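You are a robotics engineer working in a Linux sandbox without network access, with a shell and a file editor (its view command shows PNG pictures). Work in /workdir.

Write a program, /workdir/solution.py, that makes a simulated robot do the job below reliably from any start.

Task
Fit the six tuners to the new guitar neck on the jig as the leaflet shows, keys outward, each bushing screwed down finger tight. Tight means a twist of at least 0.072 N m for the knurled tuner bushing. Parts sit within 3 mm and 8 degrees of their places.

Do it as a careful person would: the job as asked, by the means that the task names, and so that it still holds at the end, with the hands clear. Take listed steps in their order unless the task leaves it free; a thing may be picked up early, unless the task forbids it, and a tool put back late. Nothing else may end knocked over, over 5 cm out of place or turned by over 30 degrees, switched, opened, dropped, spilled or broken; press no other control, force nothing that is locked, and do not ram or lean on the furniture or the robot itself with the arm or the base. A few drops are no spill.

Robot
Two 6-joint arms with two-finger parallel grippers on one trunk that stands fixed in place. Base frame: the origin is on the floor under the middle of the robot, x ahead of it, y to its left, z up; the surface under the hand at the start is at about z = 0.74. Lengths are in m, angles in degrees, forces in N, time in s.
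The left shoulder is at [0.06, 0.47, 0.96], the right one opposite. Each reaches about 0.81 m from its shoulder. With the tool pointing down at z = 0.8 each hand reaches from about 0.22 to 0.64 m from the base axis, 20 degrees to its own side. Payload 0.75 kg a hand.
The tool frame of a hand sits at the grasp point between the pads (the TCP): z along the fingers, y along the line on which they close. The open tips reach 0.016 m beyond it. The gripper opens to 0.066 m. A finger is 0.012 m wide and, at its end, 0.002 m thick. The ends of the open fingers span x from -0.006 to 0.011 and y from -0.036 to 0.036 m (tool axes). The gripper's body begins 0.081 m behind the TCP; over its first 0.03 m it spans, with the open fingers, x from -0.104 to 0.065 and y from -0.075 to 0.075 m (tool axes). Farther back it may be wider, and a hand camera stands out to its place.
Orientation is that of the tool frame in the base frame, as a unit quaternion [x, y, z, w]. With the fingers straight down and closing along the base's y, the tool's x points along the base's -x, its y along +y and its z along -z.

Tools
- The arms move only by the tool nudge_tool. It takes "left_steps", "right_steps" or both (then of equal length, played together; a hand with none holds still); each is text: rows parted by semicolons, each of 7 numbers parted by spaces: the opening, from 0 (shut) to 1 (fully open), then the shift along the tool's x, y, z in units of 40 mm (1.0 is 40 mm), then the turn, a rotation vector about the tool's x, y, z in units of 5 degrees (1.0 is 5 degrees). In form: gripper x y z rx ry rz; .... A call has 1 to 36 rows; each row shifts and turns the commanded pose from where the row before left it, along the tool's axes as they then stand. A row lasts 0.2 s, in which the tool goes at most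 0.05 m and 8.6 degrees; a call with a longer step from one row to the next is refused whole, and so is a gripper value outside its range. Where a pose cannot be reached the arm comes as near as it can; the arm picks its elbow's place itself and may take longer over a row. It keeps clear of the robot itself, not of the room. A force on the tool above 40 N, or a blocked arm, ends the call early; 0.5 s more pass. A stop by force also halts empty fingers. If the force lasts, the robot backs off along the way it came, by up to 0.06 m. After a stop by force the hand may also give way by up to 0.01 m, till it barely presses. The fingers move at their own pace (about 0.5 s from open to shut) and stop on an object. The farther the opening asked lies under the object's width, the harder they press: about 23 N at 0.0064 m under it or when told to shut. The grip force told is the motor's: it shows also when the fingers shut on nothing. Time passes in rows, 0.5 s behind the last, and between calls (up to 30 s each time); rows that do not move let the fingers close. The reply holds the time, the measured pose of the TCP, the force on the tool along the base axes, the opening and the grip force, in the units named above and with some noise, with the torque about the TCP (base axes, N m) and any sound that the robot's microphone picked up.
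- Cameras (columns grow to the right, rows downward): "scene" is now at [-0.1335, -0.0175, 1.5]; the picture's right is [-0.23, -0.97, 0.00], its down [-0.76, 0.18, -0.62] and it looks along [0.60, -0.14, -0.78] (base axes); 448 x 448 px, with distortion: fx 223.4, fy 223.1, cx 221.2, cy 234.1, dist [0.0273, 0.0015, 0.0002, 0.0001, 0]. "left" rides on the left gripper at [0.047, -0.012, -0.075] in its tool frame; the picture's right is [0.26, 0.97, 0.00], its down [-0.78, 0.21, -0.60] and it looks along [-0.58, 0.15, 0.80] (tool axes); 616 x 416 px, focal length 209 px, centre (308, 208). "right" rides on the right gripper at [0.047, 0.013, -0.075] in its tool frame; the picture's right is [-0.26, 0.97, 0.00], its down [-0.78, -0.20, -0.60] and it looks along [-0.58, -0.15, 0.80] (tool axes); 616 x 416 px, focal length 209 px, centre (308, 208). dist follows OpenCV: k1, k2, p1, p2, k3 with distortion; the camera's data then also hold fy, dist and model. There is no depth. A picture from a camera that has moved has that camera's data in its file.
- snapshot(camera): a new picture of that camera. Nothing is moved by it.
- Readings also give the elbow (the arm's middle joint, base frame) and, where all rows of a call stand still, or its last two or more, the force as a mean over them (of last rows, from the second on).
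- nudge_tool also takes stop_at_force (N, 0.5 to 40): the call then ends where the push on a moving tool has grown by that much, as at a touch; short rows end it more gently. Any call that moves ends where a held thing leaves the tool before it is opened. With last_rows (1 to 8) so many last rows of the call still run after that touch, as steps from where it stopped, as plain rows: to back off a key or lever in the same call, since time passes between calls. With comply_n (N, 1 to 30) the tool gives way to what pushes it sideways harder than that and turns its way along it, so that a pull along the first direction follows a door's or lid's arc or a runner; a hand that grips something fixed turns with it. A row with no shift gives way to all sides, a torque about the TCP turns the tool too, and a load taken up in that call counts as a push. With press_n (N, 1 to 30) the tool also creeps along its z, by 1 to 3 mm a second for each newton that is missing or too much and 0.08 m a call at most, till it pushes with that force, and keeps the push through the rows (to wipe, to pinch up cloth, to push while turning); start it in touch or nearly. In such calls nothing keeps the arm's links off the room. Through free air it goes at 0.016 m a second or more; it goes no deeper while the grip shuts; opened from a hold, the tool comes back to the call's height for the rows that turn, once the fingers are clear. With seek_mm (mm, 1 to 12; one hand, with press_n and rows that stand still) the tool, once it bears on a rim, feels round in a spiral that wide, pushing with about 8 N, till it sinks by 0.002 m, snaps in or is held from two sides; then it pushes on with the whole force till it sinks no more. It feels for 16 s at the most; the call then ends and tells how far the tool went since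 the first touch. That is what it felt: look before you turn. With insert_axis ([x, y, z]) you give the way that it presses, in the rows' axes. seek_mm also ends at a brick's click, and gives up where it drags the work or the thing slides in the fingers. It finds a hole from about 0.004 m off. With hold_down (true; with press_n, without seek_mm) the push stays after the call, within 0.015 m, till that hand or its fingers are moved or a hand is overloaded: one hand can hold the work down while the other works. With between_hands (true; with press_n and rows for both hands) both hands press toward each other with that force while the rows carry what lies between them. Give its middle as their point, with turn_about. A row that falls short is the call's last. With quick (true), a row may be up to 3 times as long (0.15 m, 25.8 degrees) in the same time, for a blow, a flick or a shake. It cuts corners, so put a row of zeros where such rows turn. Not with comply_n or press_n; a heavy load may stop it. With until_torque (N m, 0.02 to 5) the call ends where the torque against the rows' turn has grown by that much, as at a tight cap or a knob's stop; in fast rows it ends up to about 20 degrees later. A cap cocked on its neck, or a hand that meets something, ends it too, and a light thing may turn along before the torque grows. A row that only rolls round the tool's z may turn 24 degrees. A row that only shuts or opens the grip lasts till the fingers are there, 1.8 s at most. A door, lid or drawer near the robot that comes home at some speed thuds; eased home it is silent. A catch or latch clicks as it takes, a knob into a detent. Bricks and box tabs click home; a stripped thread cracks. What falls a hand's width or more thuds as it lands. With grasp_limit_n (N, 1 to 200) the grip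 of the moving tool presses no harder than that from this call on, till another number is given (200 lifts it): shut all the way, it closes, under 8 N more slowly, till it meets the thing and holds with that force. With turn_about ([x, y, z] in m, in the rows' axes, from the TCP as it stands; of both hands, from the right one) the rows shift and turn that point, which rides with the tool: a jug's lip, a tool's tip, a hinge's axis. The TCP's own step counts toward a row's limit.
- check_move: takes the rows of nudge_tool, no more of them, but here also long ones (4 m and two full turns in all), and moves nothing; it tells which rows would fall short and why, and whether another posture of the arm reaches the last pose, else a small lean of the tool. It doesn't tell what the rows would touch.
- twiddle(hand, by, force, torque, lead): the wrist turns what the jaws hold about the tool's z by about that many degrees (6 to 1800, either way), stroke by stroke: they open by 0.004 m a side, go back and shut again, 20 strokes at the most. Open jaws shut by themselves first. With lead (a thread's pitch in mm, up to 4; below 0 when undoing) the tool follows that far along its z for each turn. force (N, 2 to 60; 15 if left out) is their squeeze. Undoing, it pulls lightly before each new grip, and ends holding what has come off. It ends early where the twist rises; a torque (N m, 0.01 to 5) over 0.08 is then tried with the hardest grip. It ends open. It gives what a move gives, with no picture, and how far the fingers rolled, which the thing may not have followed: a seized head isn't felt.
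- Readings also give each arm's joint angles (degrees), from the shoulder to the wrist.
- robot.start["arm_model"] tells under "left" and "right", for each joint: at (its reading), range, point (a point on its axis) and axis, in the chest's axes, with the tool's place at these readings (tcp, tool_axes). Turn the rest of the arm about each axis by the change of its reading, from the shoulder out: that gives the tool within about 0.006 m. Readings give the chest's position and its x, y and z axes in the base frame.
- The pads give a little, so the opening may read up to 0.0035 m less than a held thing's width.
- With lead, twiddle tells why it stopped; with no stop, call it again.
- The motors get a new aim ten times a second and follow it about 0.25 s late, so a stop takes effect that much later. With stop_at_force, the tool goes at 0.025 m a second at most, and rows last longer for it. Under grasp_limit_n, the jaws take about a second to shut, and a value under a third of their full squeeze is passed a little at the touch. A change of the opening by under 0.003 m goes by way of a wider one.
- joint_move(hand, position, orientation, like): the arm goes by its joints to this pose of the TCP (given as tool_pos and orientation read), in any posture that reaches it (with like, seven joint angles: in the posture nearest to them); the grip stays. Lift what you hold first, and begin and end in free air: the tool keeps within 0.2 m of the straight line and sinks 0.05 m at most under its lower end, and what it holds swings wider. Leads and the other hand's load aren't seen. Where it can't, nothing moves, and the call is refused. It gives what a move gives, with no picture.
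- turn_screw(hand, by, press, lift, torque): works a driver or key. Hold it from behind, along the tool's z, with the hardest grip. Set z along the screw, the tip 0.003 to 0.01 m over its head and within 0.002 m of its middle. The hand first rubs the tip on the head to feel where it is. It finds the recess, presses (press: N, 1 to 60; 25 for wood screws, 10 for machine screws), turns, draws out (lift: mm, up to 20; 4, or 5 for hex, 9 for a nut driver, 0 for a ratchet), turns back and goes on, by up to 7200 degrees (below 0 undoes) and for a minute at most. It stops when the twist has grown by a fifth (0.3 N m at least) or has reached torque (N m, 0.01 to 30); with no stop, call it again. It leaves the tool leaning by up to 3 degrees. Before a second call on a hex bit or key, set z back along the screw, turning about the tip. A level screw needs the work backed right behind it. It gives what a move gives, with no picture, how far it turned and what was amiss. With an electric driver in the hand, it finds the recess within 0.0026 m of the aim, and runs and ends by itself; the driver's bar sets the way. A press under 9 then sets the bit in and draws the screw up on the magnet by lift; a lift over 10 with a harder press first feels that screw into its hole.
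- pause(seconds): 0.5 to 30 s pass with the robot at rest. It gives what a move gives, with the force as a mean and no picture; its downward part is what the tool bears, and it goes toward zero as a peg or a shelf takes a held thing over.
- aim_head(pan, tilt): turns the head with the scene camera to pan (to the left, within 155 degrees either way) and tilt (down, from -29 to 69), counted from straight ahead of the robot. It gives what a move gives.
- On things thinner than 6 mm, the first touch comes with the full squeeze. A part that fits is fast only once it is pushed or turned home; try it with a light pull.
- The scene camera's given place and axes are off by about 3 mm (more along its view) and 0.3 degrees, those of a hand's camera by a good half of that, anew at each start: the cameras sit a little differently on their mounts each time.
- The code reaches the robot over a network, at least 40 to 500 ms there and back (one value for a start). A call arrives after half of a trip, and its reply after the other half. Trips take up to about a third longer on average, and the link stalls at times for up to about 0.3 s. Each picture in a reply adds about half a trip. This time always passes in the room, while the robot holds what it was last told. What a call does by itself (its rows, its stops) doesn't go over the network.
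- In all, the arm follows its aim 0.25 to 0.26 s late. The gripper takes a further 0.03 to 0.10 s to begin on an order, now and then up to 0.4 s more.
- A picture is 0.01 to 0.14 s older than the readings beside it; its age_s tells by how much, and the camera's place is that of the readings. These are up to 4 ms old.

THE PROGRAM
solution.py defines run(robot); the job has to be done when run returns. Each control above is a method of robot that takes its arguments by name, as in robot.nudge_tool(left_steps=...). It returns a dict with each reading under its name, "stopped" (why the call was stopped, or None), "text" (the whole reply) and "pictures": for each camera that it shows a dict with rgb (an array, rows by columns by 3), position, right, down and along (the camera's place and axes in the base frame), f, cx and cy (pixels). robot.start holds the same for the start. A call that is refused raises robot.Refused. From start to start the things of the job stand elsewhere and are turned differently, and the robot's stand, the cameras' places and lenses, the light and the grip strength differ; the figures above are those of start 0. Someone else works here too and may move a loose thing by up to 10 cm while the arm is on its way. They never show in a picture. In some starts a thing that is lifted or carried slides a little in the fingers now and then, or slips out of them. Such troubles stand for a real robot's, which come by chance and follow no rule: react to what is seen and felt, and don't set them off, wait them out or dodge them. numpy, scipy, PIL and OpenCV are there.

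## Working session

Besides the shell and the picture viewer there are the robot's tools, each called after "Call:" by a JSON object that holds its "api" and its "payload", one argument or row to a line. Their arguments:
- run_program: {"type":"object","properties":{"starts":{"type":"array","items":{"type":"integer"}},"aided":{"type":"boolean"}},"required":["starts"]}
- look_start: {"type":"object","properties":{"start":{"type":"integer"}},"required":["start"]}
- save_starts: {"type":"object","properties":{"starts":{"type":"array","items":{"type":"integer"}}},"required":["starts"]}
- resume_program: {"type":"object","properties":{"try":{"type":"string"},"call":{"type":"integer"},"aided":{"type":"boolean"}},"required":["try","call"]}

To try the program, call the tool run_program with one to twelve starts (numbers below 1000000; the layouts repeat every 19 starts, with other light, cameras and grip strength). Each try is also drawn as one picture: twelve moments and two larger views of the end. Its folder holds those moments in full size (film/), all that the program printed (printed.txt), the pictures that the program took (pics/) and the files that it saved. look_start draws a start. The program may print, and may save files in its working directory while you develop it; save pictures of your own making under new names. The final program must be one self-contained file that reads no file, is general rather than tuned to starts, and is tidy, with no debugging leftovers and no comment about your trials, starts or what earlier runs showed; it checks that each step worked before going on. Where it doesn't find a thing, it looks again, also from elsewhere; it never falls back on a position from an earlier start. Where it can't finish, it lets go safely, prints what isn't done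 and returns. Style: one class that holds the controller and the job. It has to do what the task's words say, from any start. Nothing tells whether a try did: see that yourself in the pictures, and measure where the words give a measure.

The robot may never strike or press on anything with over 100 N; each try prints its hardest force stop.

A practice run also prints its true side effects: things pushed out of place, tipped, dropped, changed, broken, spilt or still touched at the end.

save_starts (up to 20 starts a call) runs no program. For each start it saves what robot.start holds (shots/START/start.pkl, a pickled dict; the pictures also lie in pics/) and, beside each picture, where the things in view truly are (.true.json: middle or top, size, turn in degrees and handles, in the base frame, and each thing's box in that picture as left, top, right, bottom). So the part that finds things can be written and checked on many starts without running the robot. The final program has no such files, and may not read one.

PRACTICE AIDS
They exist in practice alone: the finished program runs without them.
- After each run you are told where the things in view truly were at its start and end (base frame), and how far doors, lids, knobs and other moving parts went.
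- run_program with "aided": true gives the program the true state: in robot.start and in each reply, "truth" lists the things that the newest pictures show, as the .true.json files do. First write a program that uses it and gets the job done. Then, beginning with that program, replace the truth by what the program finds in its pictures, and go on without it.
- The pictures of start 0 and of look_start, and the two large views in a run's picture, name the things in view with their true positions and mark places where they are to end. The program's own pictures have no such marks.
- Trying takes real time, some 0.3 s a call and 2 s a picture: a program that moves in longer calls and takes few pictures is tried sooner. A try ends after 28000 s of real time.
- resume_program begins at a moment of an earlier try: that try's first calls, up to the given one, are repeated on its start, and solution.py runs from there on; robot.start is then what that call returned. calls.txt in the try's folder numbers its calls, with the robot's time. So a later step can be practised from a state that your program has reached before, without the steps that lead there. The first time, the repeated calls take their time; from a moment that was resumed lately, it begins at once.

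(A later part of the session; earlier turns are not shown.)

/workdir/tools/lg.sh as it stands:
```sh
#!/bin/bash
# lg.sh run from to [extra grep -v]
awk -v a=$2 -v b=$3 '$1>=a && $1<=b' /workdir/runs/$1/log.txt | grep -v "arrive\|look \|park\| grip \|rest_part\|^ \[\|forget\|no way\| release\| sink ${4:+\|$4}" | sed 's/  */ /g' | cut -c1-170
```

View /workdir/runs/025_start99/film.png

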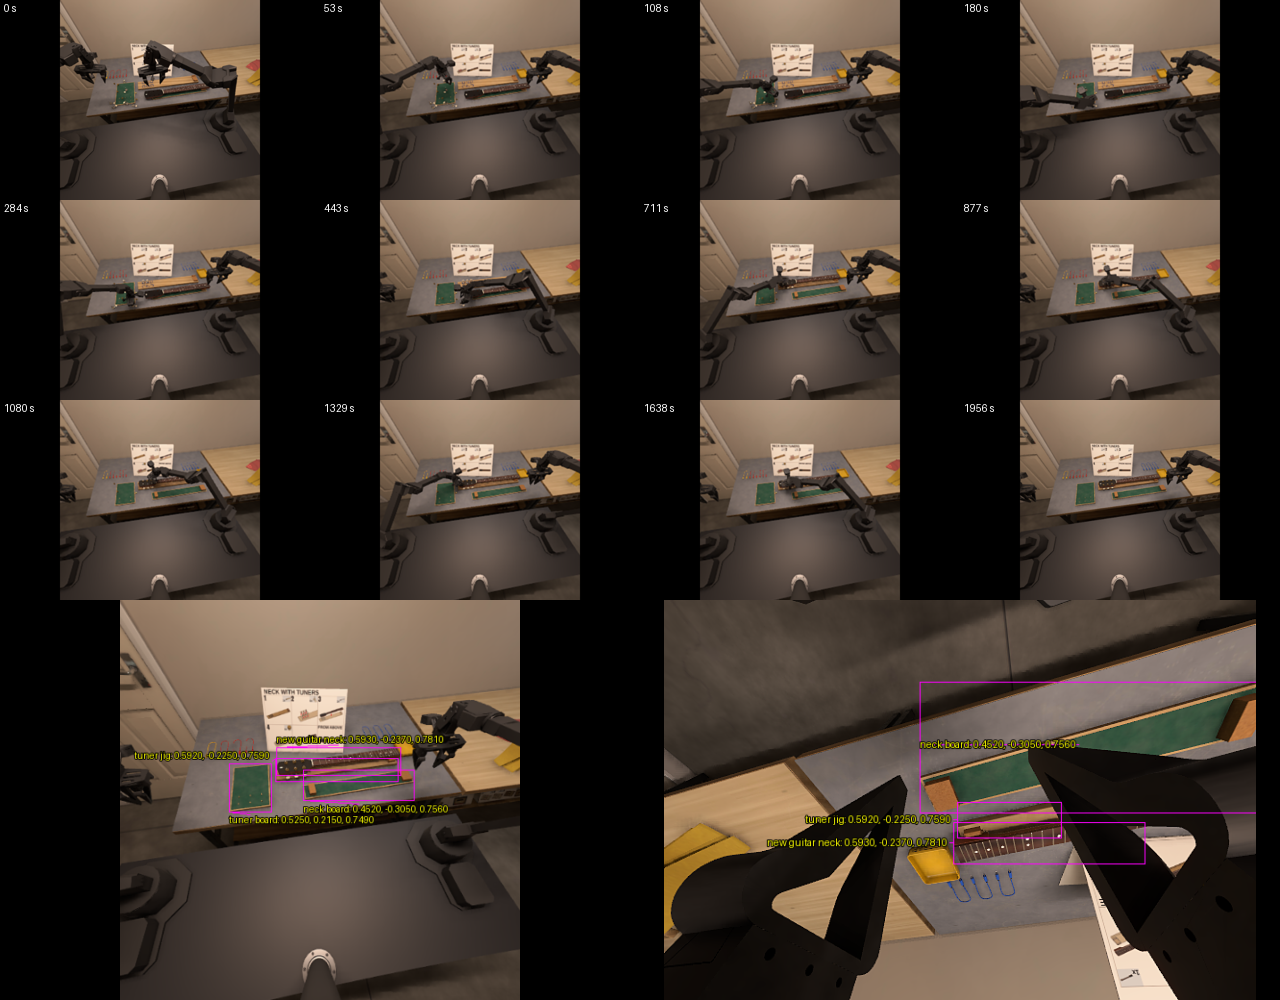

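```bash
cd /workdir; tools/lg.sh 025_start110 215 300; echo ......; tools/lg.sh 025_start110 885 950
```

```text
 215 427 530 sight right tuner@[313 -53 739]/0 -> 0.002759 [313 -53 739]/180 truth [0.306, -0.039, 0.76] yaw 30.0 tilt 0 z [0.74, 0.781]
 215 427 530 seize right tuner@[313 -53 739]/0 [ 0 0 37]/20 0.0188
 224 438 542 measure_grip right view63 2 -> 0.6321 pinch [ 4. -0. 9.7] axis [-34. -0.8 -94. ]
 224 438 542 route tuner@[313 -53 739]/0 [521 -61 761]/180 right -> leg(right n1 c-0.4 [521 -61 799]/20) 0.0s
 224 438 542 insert right [521 -61 799]/20 4
 225 443 548 feel_for_seat right [521 -61 799]/20 4
 226 443 550 measure_grip right view64 1 -> 0.6716 pinch [ 4.1 -0.1 9.8] axis [-34.6 0. -93.8]
 232 450 561 measure_grip right view65 1 -> 0.7229 pinch [4.1 0. 9.8] axis [-34.7 0.4 -93.8]
 234 452 565 measure_grip right view66 1 -> 0.6751 pinch [ 4.2 -0.1 9.8] axis [-34.4 -0. -93.9]
 238 456 572 measure_grip right view67 1 -> 0.7 pinch [ 4.1 -0.1 9.7] axis [-34.7 -0.3 -93.8]
 238 456 572 push_home right 4
 242 461 579 seated tuner@[520 -62 760]/0 view68 -> [521 -62 761]/178 fit 0.70 (0.3 -0.1 0.5 | 0.1 -1.7 -0.1) truth [0.508, -0.06, 0.781] yaw 90.0 tilt 0 z [0.761, 0.802]
 242 461 579 CHECKPOINT 242 cpu 51 rss 324 jig [0.545, -0.275, 0.759] yaw -90.0
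 242 461 579 fit_one tuner 5
 242 461 585 route tuner@[434 272 755]/107 [ 520 -104 761]/180 -> leg(left n2 c5.5 [308 -39 780]/46) 6.4s
 242 461 585 pick tuner@[434 272 755]/107 leg(left n2 c5.5 [308 -39 780]/46) [ 520 -104 761]/180
 245 478 601 sight left tuner@[432 270 753]/112 -> 0.006491 [432 270 753]/68 truth [0.42, 0.294, 0.747] yaw -72.0 tilt 107 z [0.728, 0.766]
 245 478 607 CHECKPOINT 245 cpu 64 rss 324 -
 245 478 607 fit_one tuner 5
 245 478 622 route tuner@[432 270 753]/112 [ 520 -103 761]/180 -> leg(left n3 c9.4 [323 18 759]/6) 14.5s
 245 478 622 pick tuner@[432 270 753]/112 leg(left n3 c9.4 [323 18 759]/6) [ 520 -103 761]/180
 247 506 645 sight left tuner@[433 270 753]/113 -> 0.001339 [433 270 753]/67 truth [0.42, 0.294, 0.747] yaw -72.0 tilt 107 z [0.728, 0.766]
 247 506 645 seize left tuner@[433 270 753]/113 [ 0 12 22]/114 0.0188
 256 517 656 measure_grip left view71 2 -> 0.6962 pinch [ 1.7 0.3 13.7] axis [94.3 0.6 33.4]
 256 517 672 route tuner@[433 270 753]/113 [ 520 -103 761]/180 left -> leg(left n3 c7.1 [325 -34 758]/9) 14.8s
 256 517 672 set_down left leg(left n3 c7.1 [325 -34 758]/9)
 258 537 696 measure_grip left view72 1.5 -> 0.632 pinch [ 2. 0.3 13.6] axis [94.4 1.5 33. ]
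 263 544 711 route tuner@[319 -57 755]/113 [ 520 -103 761]/180 -> leg(left n2 c6.2 [310 -34 774]/46) 6.8s
 263 544 711 pick tuner@[319 -57 755]/113 leg(left n2 c6.2 [310 -34 774]/46) [ 520 -103 761]/180
 265 556 721 sight left tuner@[319 -59 752]/106 -> 0.005759 [319 -59 752]/74 truth [0.31, -0.037, 0.751] yaw -50.0 tilt 90 z [0.74, 0.762]
 265 556 730 route tuner@[319 -59 752]/106 [ 520 -103 761]/180 -> leg(left n2 c5.6 [316 16 776]/36) 8.2s
 267 567 739 sight left tuner@[319 -60 751]/106 -> 0.0004944 [319 -60 751]/74 truth [0.31, -0.037, 0.751] yaw -50.0 tilt 90 z [0.74, 0.762]
 267 567 739 seize left tuner@[319 -60 751]/106 [ 0 14 31]/56 0.0188
 274 575 749 measure_grip left view75 2 -> 0.4216 pinch [ 6.8 0.2 13.6] axis [ 82.9 -0.9 -56. ]
 274 575 749 measure_grip left view75 5 -> 0.7338 pinch [ 2.9 -0.1 12.7] axis [ 68.6 0.7 -72.7]
 274 575 755 route tuner@[319 -60 751]/106 [ 520 -103 761]/180 left -> leg(left n2 c2.5 [315 18 772]/43) 6.7s
 274 575 755 set_down left leg(left n2 c2.5 [315 18 772]/43)
 276 590 772 measure_grip left view76 1.5 -> 0.7975 pinch [ 2.2 -0.1 13.4] axis [ 66.5 1.2 -74.6]
 281 598 781 route tuner@[305 12 737]/0 [ 520 -103 761]/180 -> leg(right n1 c0.8 [ 521 -103 798]/20) 0.1s
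 281 598 781 pick tuner@[305 12 737]/0 leg(right n1 c0.8 [ 521 -103 798]/20) [ 520 -103 761]/180
 284 608 792 sight right tuner@[303 14 739]/0 -> 0.003307 [303 14 739]/180 truth [0.314, 0.006, 0.76] yaw -136.0 tilt 0 z [0.74, 0.781]
 284 608 792 seize right tuner@[303 14 739]/0 [ 0 0 37]/20 0.0188
 291 617 801 measure_grip right view78 2 -> 0.6155 pinch [ 4.3 -0.1 9.2] axis [-34.1 -0.8 -94. ]
 291 617 801 route tuner@[303 14 739]/0 [ 520 -103 761]/180 right -> leg(right n1 c-0.4 [ 521 -103 799]/20) 0.0s
 291 617 801 insert right [ 521 -103 799]/20 5
 292 624 810 feel_for_seat right [ 521 -103 799]/20 5
 293 624 811 measure_grip right view79 1 -> 0.7112 pinch [4.3 0.1 9.3] axis [-33.8 -0.4 -94.1]
......
 886 1792 3001 stroke right -> deg 77 tq 0.14 w 14.2/20 start [-0.4 0.9 0.6] end [ 1.2 -0.1 -0.5] yaw -70.0 z 0.779
 889 1799 3016 stroke right -> deg 28 tq 0.10 w 14.1/21 start [-0.6 0.9 0.6] end [ 0.4 0.4 -0.6] yaw -82.0 z 0.779
 892 1804 3027 stroke right -> deg 28 tq 0.10 w 14.2/22 start [ 0. -0.1 0.4] end [ 0.6 0.5 -0.7] yaw -84.0 z 0.779
 895 1811 3038 stroke right -> deg 28 tq 0.08 w 14.0/19 start [ 0.4 0. -0.2] end [ 0.4 0.6 -0.7] yaw -84.0 z 0.779
 898 1816 3048 stroke right -> deg 28 tq 0.09 w 14.3/19 start [0.2 0. 0.5] end [ 0.4 0.6 -1.4] yaw -84.0 z 0.779
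 901 1823 3058 stroke right -> deg 28 tq 0.08 w 13.8/21 start [ 0. -0.4 -0.5] end [ 0.5 0.5 -1.3] yaw -85.0 z 0.779
 904 1826 3064 seated bushing@[521 -62 784]/0 view160 -> [518 -62 780]/179 fit 0.92 (-0.3 0.2 1.1 | 0.2 -0.5 0.0) truth [0.519, -0.06, 0.786] yaw -85.0 tilt 0 z [0.779, 0
 904 1826 3064 turn_bushing right map [518 -62 780]/180 bushing@[521 -62 784]/0
 907 1832 3073 stroke right -> deg 28 tq 0.08 w 14.1/19 start [-0.1 0.7 -0.1] end [ 0.4 0.3 -1.4] yaw -85.0 z 0.779
 910 1835 3079 seated bushing@[521 -62 784]/0 view161 -> [518 -62 780]/179 fit 0.90 (-0.1 0.2 0.9 | 0.2 -0.5 0.0) truth [0.519, -0.06, 0.786] yaw -85.0 tilt 0 z [0.779, 0
 910 1835 3079 CHECKPOINT 910 cpu 141 rss 324 jig [0.544, -0.275, 0.759] yaw -90.0
 910 1835 3079 fit_one bushing 5
 910 1835 3079 route bushing@[467 255 748]/93 [ 518 -104 786]/180 -> leg(left n1 c3.2 [515 -97 808]/51) 0.1s
 910 1835 3079 pick bushing@[467 255 748]/93 leg(left n1 c3.2 [515 -97 808]/51) [ 518 -104 786]/180
 913 1846 3088 lose bushing@[467 255 748]/93
 913 1846 3088 MISHAP sight a bushing is not where it was
 913 1846 3088 COMPLAIN a bushing is not where it was
 913 1846 3088 CHECKPOINT 913 cpu 142 rss 324 -
 913 1846 3088 fit_one bushing 5
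 915 1850 3093 inspect [505.7 315.4 747. ]
 919 1859 3101 recognise [view164 view165] tuner [505.7 315.4 747. ] -> [[502 316 739]/180 0.2826] 
 919 1859 3102 recognise [view164 view165] bushing [505.7 315.4 747. ] -> [[503 305 748]/90 0.7543] 
 919 1859 3102 route bushing@[503 305 748]/90 [ 518 -104 786]/180 -> leg(left n1 c2.8 [515 -97 808]/51) 0.1s
 919 1859 3102 pick bushing@[503 305 748]/90 leg(left n1 c2.8 [515 -97 808]/51) [ 518 -104 786]/180
 921 1866 3108 sight left bushing@[503 305 748]/91 -> 0.001096 [503 305 748]/89 truth [0.505, 0.315, 0.748] yaw -17.0 tilt 90 z [0.738, 0.758]
 921 1866 3108 seize left bushing@[503 305 748]/91 [ 7 4 22]/51 0.0282
 928 1874 3122 measure_grip left view167 2 -> 0.896 pinch [ 4.7 0.1 15.2] axis [-77. -1.6 -63.8]
 928 1874 3122 route bushing@[503 305 748]/91 [ 518 -104 786]/180 left -> leg(left n1 c0.7 [514 -96 811]/50) 0.0s
 928 1874 3122 insert left [514 -96 811]/50 5
 929 1881 3129 feel_for_seat left [514 -96 811]/50 5
 930 1881 3131 measure_grip left view168 1 -> 0.9223 pinch [ 4.7 0. 15.3] axis [-76.5 -1.3 -64.4]
 938 1890 3146 measure_grip left view169 1 -> 0.9078 pinch [ 4.7 0.1 15.3] axis [-76.1 -1.5 -64.9]
 938 1890 3146 push_home left 5
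 944 1897 3160 seated bushing@[ 520 -104 785]/1 view170 -> [ 519 -104 782]/180 fit 0.88 (0.3 0.1 2.8 | 0.1 -0.0 0.0) truth [0.519, -0.102, 0.789] yaw -80.0 tilt 0 z [0.78
 944 1897 3160 CHECKPOINT 944 cpu 144 rss 324 jig [0.544, -0.275, 0.759] yaw -90.0
 944 1897 3161 screw_down bushing@[ 520 -104 785]/1
 944 1897 3161 stroke_arc -> [right map] 112 deg, lean 22
 947 1908 3170 seated bushing@[ 520 -104 785]/1 view171 -> [ 518 -104 783]/180 fit 0.95 (-0.7 -0.0 4.6 | 0.0 -0.2 0.0) truth [0.519, -0.102, 0.789] yaw -80.0 tilt 0 z [0.
 947 1908 3170 turn_bushing right map [ 518 -104 783]/180 bushing@[ 520 -104 785]/1
 950 1918 3188 stroke right -> deg 112 tq 0.06 w 14.0/19 start [-0.3 -1.1 -1.6] end [-0.6 0.9 -2.2] yaw 167.0 z 0.782
```

```bash
cd /workdir/dev; cat x12.py | head -60; grep -n "SQUEEZE\|SPARE_TURN\|SHORT_STROKE\|THREAD_\|ARC_STEP =" ../src/b_shapes.py ../src/a_base.py; cat > t31.py <<'E'
import sys,re,glob,numpy as np
rows=[]
for run in sorted(glob.glob('/workdir/runs/%s_*'%sys.argv[1])):
    cur=None
    for l in open(run+'/log.txt'):
        if ' screw_down ' in l: cur=dict(run=run[-8:],y=[],tq=[],f=[],lean=None,deg=[]); rows.append(cur)
        elif 'CHECKPOINT' in l: cur=None
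        elif cur is not None:
            m=re.search(r'(\d+) deg, lean (\d+)',l)
            if m: cur['lean']=int(m.group(2)); cur['arc']=int(m.group(1))
            m=re.search(r'seated.*yaw (\S+) tilt',l)
            if m and not cur['y']: cur['y'].append(float(m.group(1)))
            m=re.search(r'stroke (\w+) -> +deg (\S+) tq (\S+) w \S+/(\d+).*yaw (\S+) z',l)
            if m and m.group(5)!='None': cur['y'].append(float(m.group(5))); cur['tq'].append(float(m.group(3))); cur['f'].append(float(m.group(4))); cur['hand']=m.group(1); cur['deg'].append(float(m.group(2)))
for r in sorted(rows,key=lambda r:r['lean']):
    d=(-np.diff(r['y'])+20)%360-20; tq=np.array(r['tq']); tot=np.cumsum(d); slip=(d<4)&(tot>1000); free=tot<1050
    print(r['run'],r['hand'][0],'lean %2d arc %3d total %4.0f slips %d tq slip %.3f free %.3f f %.0f last'%(r['lean'],r['arc'],tot[-1],slip.sum(),tq[slip].mean() if slip.any() else -1,tq[free].mean(),np.mean(r['f'])),d[-8:].astype(int))
E
python t31.py 025
```

```text
def hardest(s,kind,goal):
    s.find_parts(kind)
    loose=sorted((p for p in s.parts if p.kind==kind and p.seat is None),key=lambda p:-tilt(p.pose))
    if tilt(loose[0].pose)>10*DEG and s.setbacks<4: return loose[0],s.route(loose[0],goal)
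    return TunerFitter.choose(s,kind,goal)
Dev.choose=hardest
def until(d,done,step):
    while not done():
        if d.attempt(d.free_hand() or step()) and done(): d.setbacks=0
def arc_at(d,part,lean,steps=5):
    terrain, seat, choices = d.terrain(part), d.seat_pose("bushing", part.seat), []
    headings = np.arange(0, -540, -ARC_STEP / DEG) * DEG; lean=lean*DEG
    aside = np.full(len(headings), np.clip(lean / (8 * DEG), -3.8, 3.8))
    depth = (2.4 - (5 - abs(aside)) * abs(np.sin(lean))) / np.cos(lean)
    arc = pinch("bushing", headings, lean, aside, depth)
    for hand in HANDS:
        costs = d.strain(hand, seat @ arc); able = np.isfinite(costs)
        costs[able] += d.tightness(hand, seat @ arc[able], PINCH_WIDTH["bushing"] + GRIP_MARGIN, terrain)
        worst = np.lib.stride_tricks.sliding_window_view(costs, steps + 1).max(1)
        choices.append((worst.min(), hand, arc[worst.argmin():][:steps + 1]))
    return min(choices,key=FIRST)
def experiment(d):
    d.patience=10
    until(d,lambda:d.oriented,lambda:d.get_bearings)
    for seat in (0,5): until(d,lambda:seat in d.fitted('tuner'),lambda:partial(d.fit_one,'tuner',seat))
    until(d,lambda:d.neck_laid,lambda:d.uncover_pockets if d.pockets_covered() else d.lay_neck)
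    for seat in (0,5): until(d,lambda:seat in d.fitted('bushing'),lambda:partial(d.fit_one,'bushing',seat))
    part=d.fitted('bushing')[5]
    d.attempt(partial(d.screw_down,part))
    if d.t>1500: return
    low=[l for l in (0,12,22,30,37) if np.isfinite(arc_at(d,part,l)[0])][0]
    for lean in (low,48):
        cost,hand,arc=arc_at(d,part,lean); d.note('LEAN',lean,cost,hand)
        if not np.isfinite(cost): continue
        d.travel(hand, shifted(d.place_of(part) @ arc[len(arc) // 2], 25 * MM * UP), FULL_OPENING)
        pose=frame(d.place_of(part)[:3,:3],d.check_seat(part,d.look(hand))[:3,3])
        for _ in range(2): d.stroke(hand,(pose@arc)[::-1],200)
        for squeeze in (10,10,10,15,15,21,21,200,200,200):
            d.stroke(hand,pose@arc,squeeze); t=d.true_part('tuner',d.seat_pose('tuner',5)[:3,3]); d.note('CAL',lean,squeeze,d.reply[hand+'_finger_force'],d.true_part('bushing',pose[:3,3])['yaw'],t and t['yaw'],d.reply[hand+'_ft_torque'][2])
        d.grip(hand, PINCH_WIDTH["bushing"] + GRIP_MARGIN); d.rise(hand, 25 * MM)
../src/b_shapes.py:286:THREAD_LENGTH, THREAD_TURN, SPARE_TURN = 3 * MM, 1080 * DEG, 150 * DEG
start105 r lean 12 arc 140 total 1104 slips 4 tq slip 0.072 free 0.057 f 23 last [140  97  14  10   0   1   0   3]
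start100 r lean 22 arc 112 total 1100 slips 5 tq slip 0.114 free 0.067 f 21 last [113  70  19   1   0   0   1   1]
start103 r lean 22 arc 112 total 1096 slips 5 tq slip 0.114 free 0.101 f 19 last [112  70   9   1   1   1   0   1]
start105 r lean 22 arc 112 total 1101 slips 4 tq slip 0.053 free 0.074 f 23 last [112  68  17   8   0   1   0   0]
start106 l lean 22 arc  91 total 1101 slips 5 tq slip 0.112 free 0.063 f 22 last [91 77 20  1  0  1  2  1]
start108 r lean 22 arc 112 total 1099 slips 5 tq slip 0.116 free 0.081 f 20 last [115  69  14   1   1   1   1   0]
start110 r lean 22 arc 112 total 1109 slips 72 tq slip 0.096 free 0.082 f 19 last [0 0 0 1 0 0 0 0]
start113 l lean 22 arc 112 total 1096 slips 5 tq slip 0.110 free 0.078 f 20 last [112  70  20   1   1   0   0   1]
start113 l lean 22 arc  91 total 1097 slips 6 tq slip 0.087 free 0.077 f 20 last [89  7  0  0  0  1  0  0]
_start96 r lean 22 arc 112 total 1098 slips 5 tq slip 0.072 free 0.043 f 19 last [111  68   9   2   0   1   1   0]
_start97 r lean 22 arc 112 total 1099 slips 5 tq slip 0.112 free 0.056 f 24 last [112  77  15   1   0   0   0   1]
start100 r lean 30 arc  91 total 1104 slips 3 tq slip 0.047 free 0.071 f 20 last [91 73 22  9  1  4  0  1]
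start103 r lean 30 arc  91 total 1107 slips 3 tq slip 0.087 free 0.103 f 20 last [90 77 18  5  2  6  2  1]
start104 l lean 30 arc  91 total 1097 slips 3 tq slip 0.053 free 0.090 f 25 last [90 77 17  6  4  0  0  0]
start105 r lean 30 arc  91 total 1098 slips 5 tq slip 0.108 free 0.078 f 23 last [91 76 17  1  1  0  1  0]
start105 r lean 30 arc 112 total 1107 slips 3 tq slip 0.100 free 0.108 f 23 last [111  70  20   6   0   7   0   0]
start105 r lean 30 arc  91 total 1099 slips 5 tq slip 0.080 free 0.083 f 23 last [91 70 22  0  1  0  1  0]
start106 l lean 30 arc  77 total 1098 slips 5 tq slip 0.060 free 0.071 f 22 last [77 70 18  2  1  1  0  1]
start108 r lean 30 arc  91 total 1097 slips 5 tq slip 0.054 free 0.091 f 19 last [91 69 21  2  1  1  0  0]
start110 r lean 30 arc  91 total 1100 slips 5 tq slip 0.086 free 0.096 f 20 last [92 78 12  2  0  0  1  0]
start113 l lean 30 arc  91 total 1103 slips 3 tq slip 0.123 free 0.113 f 20 last [90 77 21 13  4  1  1  1]
_start96 r lean 30 arc  91 total 1104 slips 4 tq slip 0.073 free 0.072 f 20 last [91 70 25 16  1  0  1  1]
_start96 r lean 30 arc  91 total 1100 slips 5 tq slip 0.076 free 0.045 f 20 last [90 77 15  1  0  1  2  1]
_start97 r lean 30 arc  91 total 1103 slips 5 tq slip 0.108 free 0.075 f 24 last [91 77 16  2  1  0  0  0]
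_start97 r lean 30 arc  91 total 1108 slips 3 tq slip 0.073 free 0.063 f 24 last [92 78 16  0  0  5  7  0]
start100 r lean 37 arc  49 total 1102 slips 5 tq slip 0.060 free 0.035 f 20 last [26 22  3  4  3  0  3  0]
start100 r lean 37 arc  63 total 1102 slips 4 tq slip 0.048 free 0.074 f 20 last [65 63 11  4  1  2  0  1]
start100 r lean 37 arc  91 total 1106 slips 2 tq slip 0.050 free 0.095 f 20 last [91 69 18  5  1  3  4  4]
start100 r lean 37 arc  77 total 1100 slips 5 tq slip 0.070 free 0.088 f 20 last [77 77 22  3  1  0  1  1]
start103 r lean 37 arc  49 total 1110 slips 1 tq slip 0.130 free 0.104 f 20 last [50 42 26  6  4  6  6  1]
start103 r lean 37 arc  63 total 1102 slips 5 tq slip 0.090 free 0.106 f 19 last [62 63 18  1  3  1  0  0]
start103 r lean 37 arc  91 total 1103 slips 4 tq slip 0.150 free 0.142 f 20 last [91 70 23 18  2  0  0  2]
start103 r lean 37 arc  77 total 1110 slips 4 tq slip 0.128 free 0.126 f 20 last [79 71 16 15  1  0  3  0]
start104 l lean 37 arc  77 total 1107 slips 3 tq slip 0.100 free 0.075 f 25 last [79 73 17  9  0  0  8  1]
start104 l lean 37 arc  91 total 1100 slips 5 tq slip 0.094 free 0.102 f 25 last [92 70 19  2  0  0  0  1]
start104 l lean 37 arc  77 total 1099 slips 5 tq slip 0.126 free 0.098 f 25 last [78 78 13  2  0  3  0  0]
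start105 r lean 37 arc  77 total 1107 slips 3 tq slip 0.097 free 0.108 f 23 last [77 70 19 10  1  6  0  2]
start106 l lean 37 arc  77 total 1098 slips 5 tq slip 0.076 free 0.065 f 22 last [77 77 19  0  2  1  1  0]
start106 r lean 37 arc  77 total 1108 slips 3 tq slip 0.093 free 0.124 f 22 last [77 69 23  6 12  0  0  0]
start108 r lean 37 arc  49 total 1101 slips 3 tq slip 0.113 free 0.092 f 19 last [45 35 27 10 17  0  0  0]
start108 r lean 37 arc  63 total 1097 slips 4 tq slip 0.053 free 0.081 f 20 last [62 64 26  5  1  0  1  0]
start108 r lean 37 arc  91 total 1098 slips 5 tq slip 0.110 free 0.111 f 19 last [91 70 20  2  0  0  2  0]
start108 r lean 37 arc  77 total 1099 slips 4 tq slip 0.090 free 0.102 f 19 last [77 74 13  4  0  3  0  1]
start110 r lean 37 arc  49 total 1100 slips 3 tq slip 0.110 free 0.086 f 20 last [46 42 27 18  4  0  1  0]
start110 r lean 37 arc  63 total 1110 slips 4 tq slip 0.068 free 0.101 f 20 last [63 62 22 19  1  1  0  0]
start110 r lean 37 arc  91 total 1103 slips 4 tq slip 0.108 free 0.150 f 20 last [89 71 21  4  1  0  0  0]
start110 r lean 37 arc  77 total 1101 slips 4 tq slip 0.095 free 0.122 f 20 last [77 71 25  5  0  1  0  0]
start111 r lean 37 arc  77 total 1096 slips 5 tq slip 0.056 free 0.072 f 20 last [75 69 19  3  1  2  0  0]
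start113 l lean 37 arc  77 total 1110 slips 1 tq slip 0.080 free 0.109 f 20 last [74 70 24  5  5  6  4  2]
start113 l lean 37 arc  63 total 1097 slips 4 tq slip 0.083 free 0.111 f 20 last [61 64 26  4  2  0  1  0]
start113 l lean 37 arc  91 total 1098 slips 5 tq slip 0.070 free 0.124 f 20 last [92 70 20  3  0  0  0  1]
_start96 r lean 37 arc  77 total 1102 slips 4 tq slip 0.073 free 0.049 f 19 last [77 70 23  7  0  0  1  0]
_start96 r lean 37 arc  77 total 1109 slips 4 tq slip 0.050 free 0.067 f 19 last [72 77 22 13  3  1  1  0]
_start97 r lean 37 arc  49 total 1108 slips 3 tq slip 0.150 free 0.073 f 24 last [49 41 27 11 14  3  2  0]
_start97 r lean 37 arc  77 total 1104 slips 4 tq slip 0.087 free 0.065 f 24 last [77 69 22  7  1  2  0  0]
_start97 r lean 37 arc  77 total 1101 slips 5 tq slip 0.050 free 0.075 f 24 last [76 78 20  0  3  1  1  0]
_start99 r lean 37 arc  63 total 1101 slips 4 tq slip 0.050 free 0.086 f 20 last [62 63 22  4  1  1  2  0]
start104 l lean 43 arc  77 total 1097 slips 5 tq slip 0.112 free 0.132 f 25 last [75 74 16  0  2  0  1  0]
start104 l lean 43 arc  49 total 1106 slips 3 tq slip 0.067 free 0.098 f 25 last [47 48 18  9  0  6  2  0]
start106 l lean 43 arc  77 total 1106 slips 2 tq slip 0.000 free 0.099 f 22 last [76 69 19  4  7  0  0  4]
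start106 r lean 43 arc  49 total 1094 slips 4 tq slip 0.135 free 0.125 f 22 last [46 38 27 26  0  2  2  0]
start111 r lean 43 arc  56 total 1094 slips 4 tq slip 0.022 free 0.087 f 19 last [58 56 25  5  0  1  0  3]
start111 l lean 43 arc  63 total 1096 slips 4 tq slip 0.052 free 0.103 f 20 last [64 63 22  4  2  2  2  0]
start111 r lean 43 arc  63 total 1095 slips 5 tq slip 0.052 free 0.094 f 19 last [62 64 28  3  1  1  1  0]
_start96 r lean 43 arc  56 total 1096 slips 4 tq slip 0.105 free 0.079 f 20 last [55 23 18  0  0  4  1  0]
_start99 l lean 43 arc  77 total 1094 slips 4 tq slip 0.092 free 0.194 f 20 last [76 74 22  5  1  2  1  1]
_start99 r lean 43 arc  56 total 1097 slips 5 tq slip 0.020 free 0.101 f 20 last [56 27  4  1  3  3  0  1]
start111 l lean 48 arc  42 total 1100 slips 3 tq slip 0.100 free 0.090 f 20 last [39 28 22 14  0  7  0  0]
start111 r lean 48 arc  42 total 1095 slips 5 tq slip 0.106 free 0.110 f 20 last [28 15 14  1  0  0  0  1]
_start99 l lean 48 arc  49 total 1092 slips 4 tq slip 0.110 free 0.178 f 20 last [47 48 25 19  3  1  0  0]
_start99 r lean 48 arc  42 total 1098 slips 4 tq slip 0.167 free 0.099 f 20 last [41 28 24 16  2  1  0  1]
_start99 r lean 48 arc  63 total 1092 slips 4 tq slip 0.148 free 0.146 f 20 last [61 60 22 18  2  0  1  0]
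```

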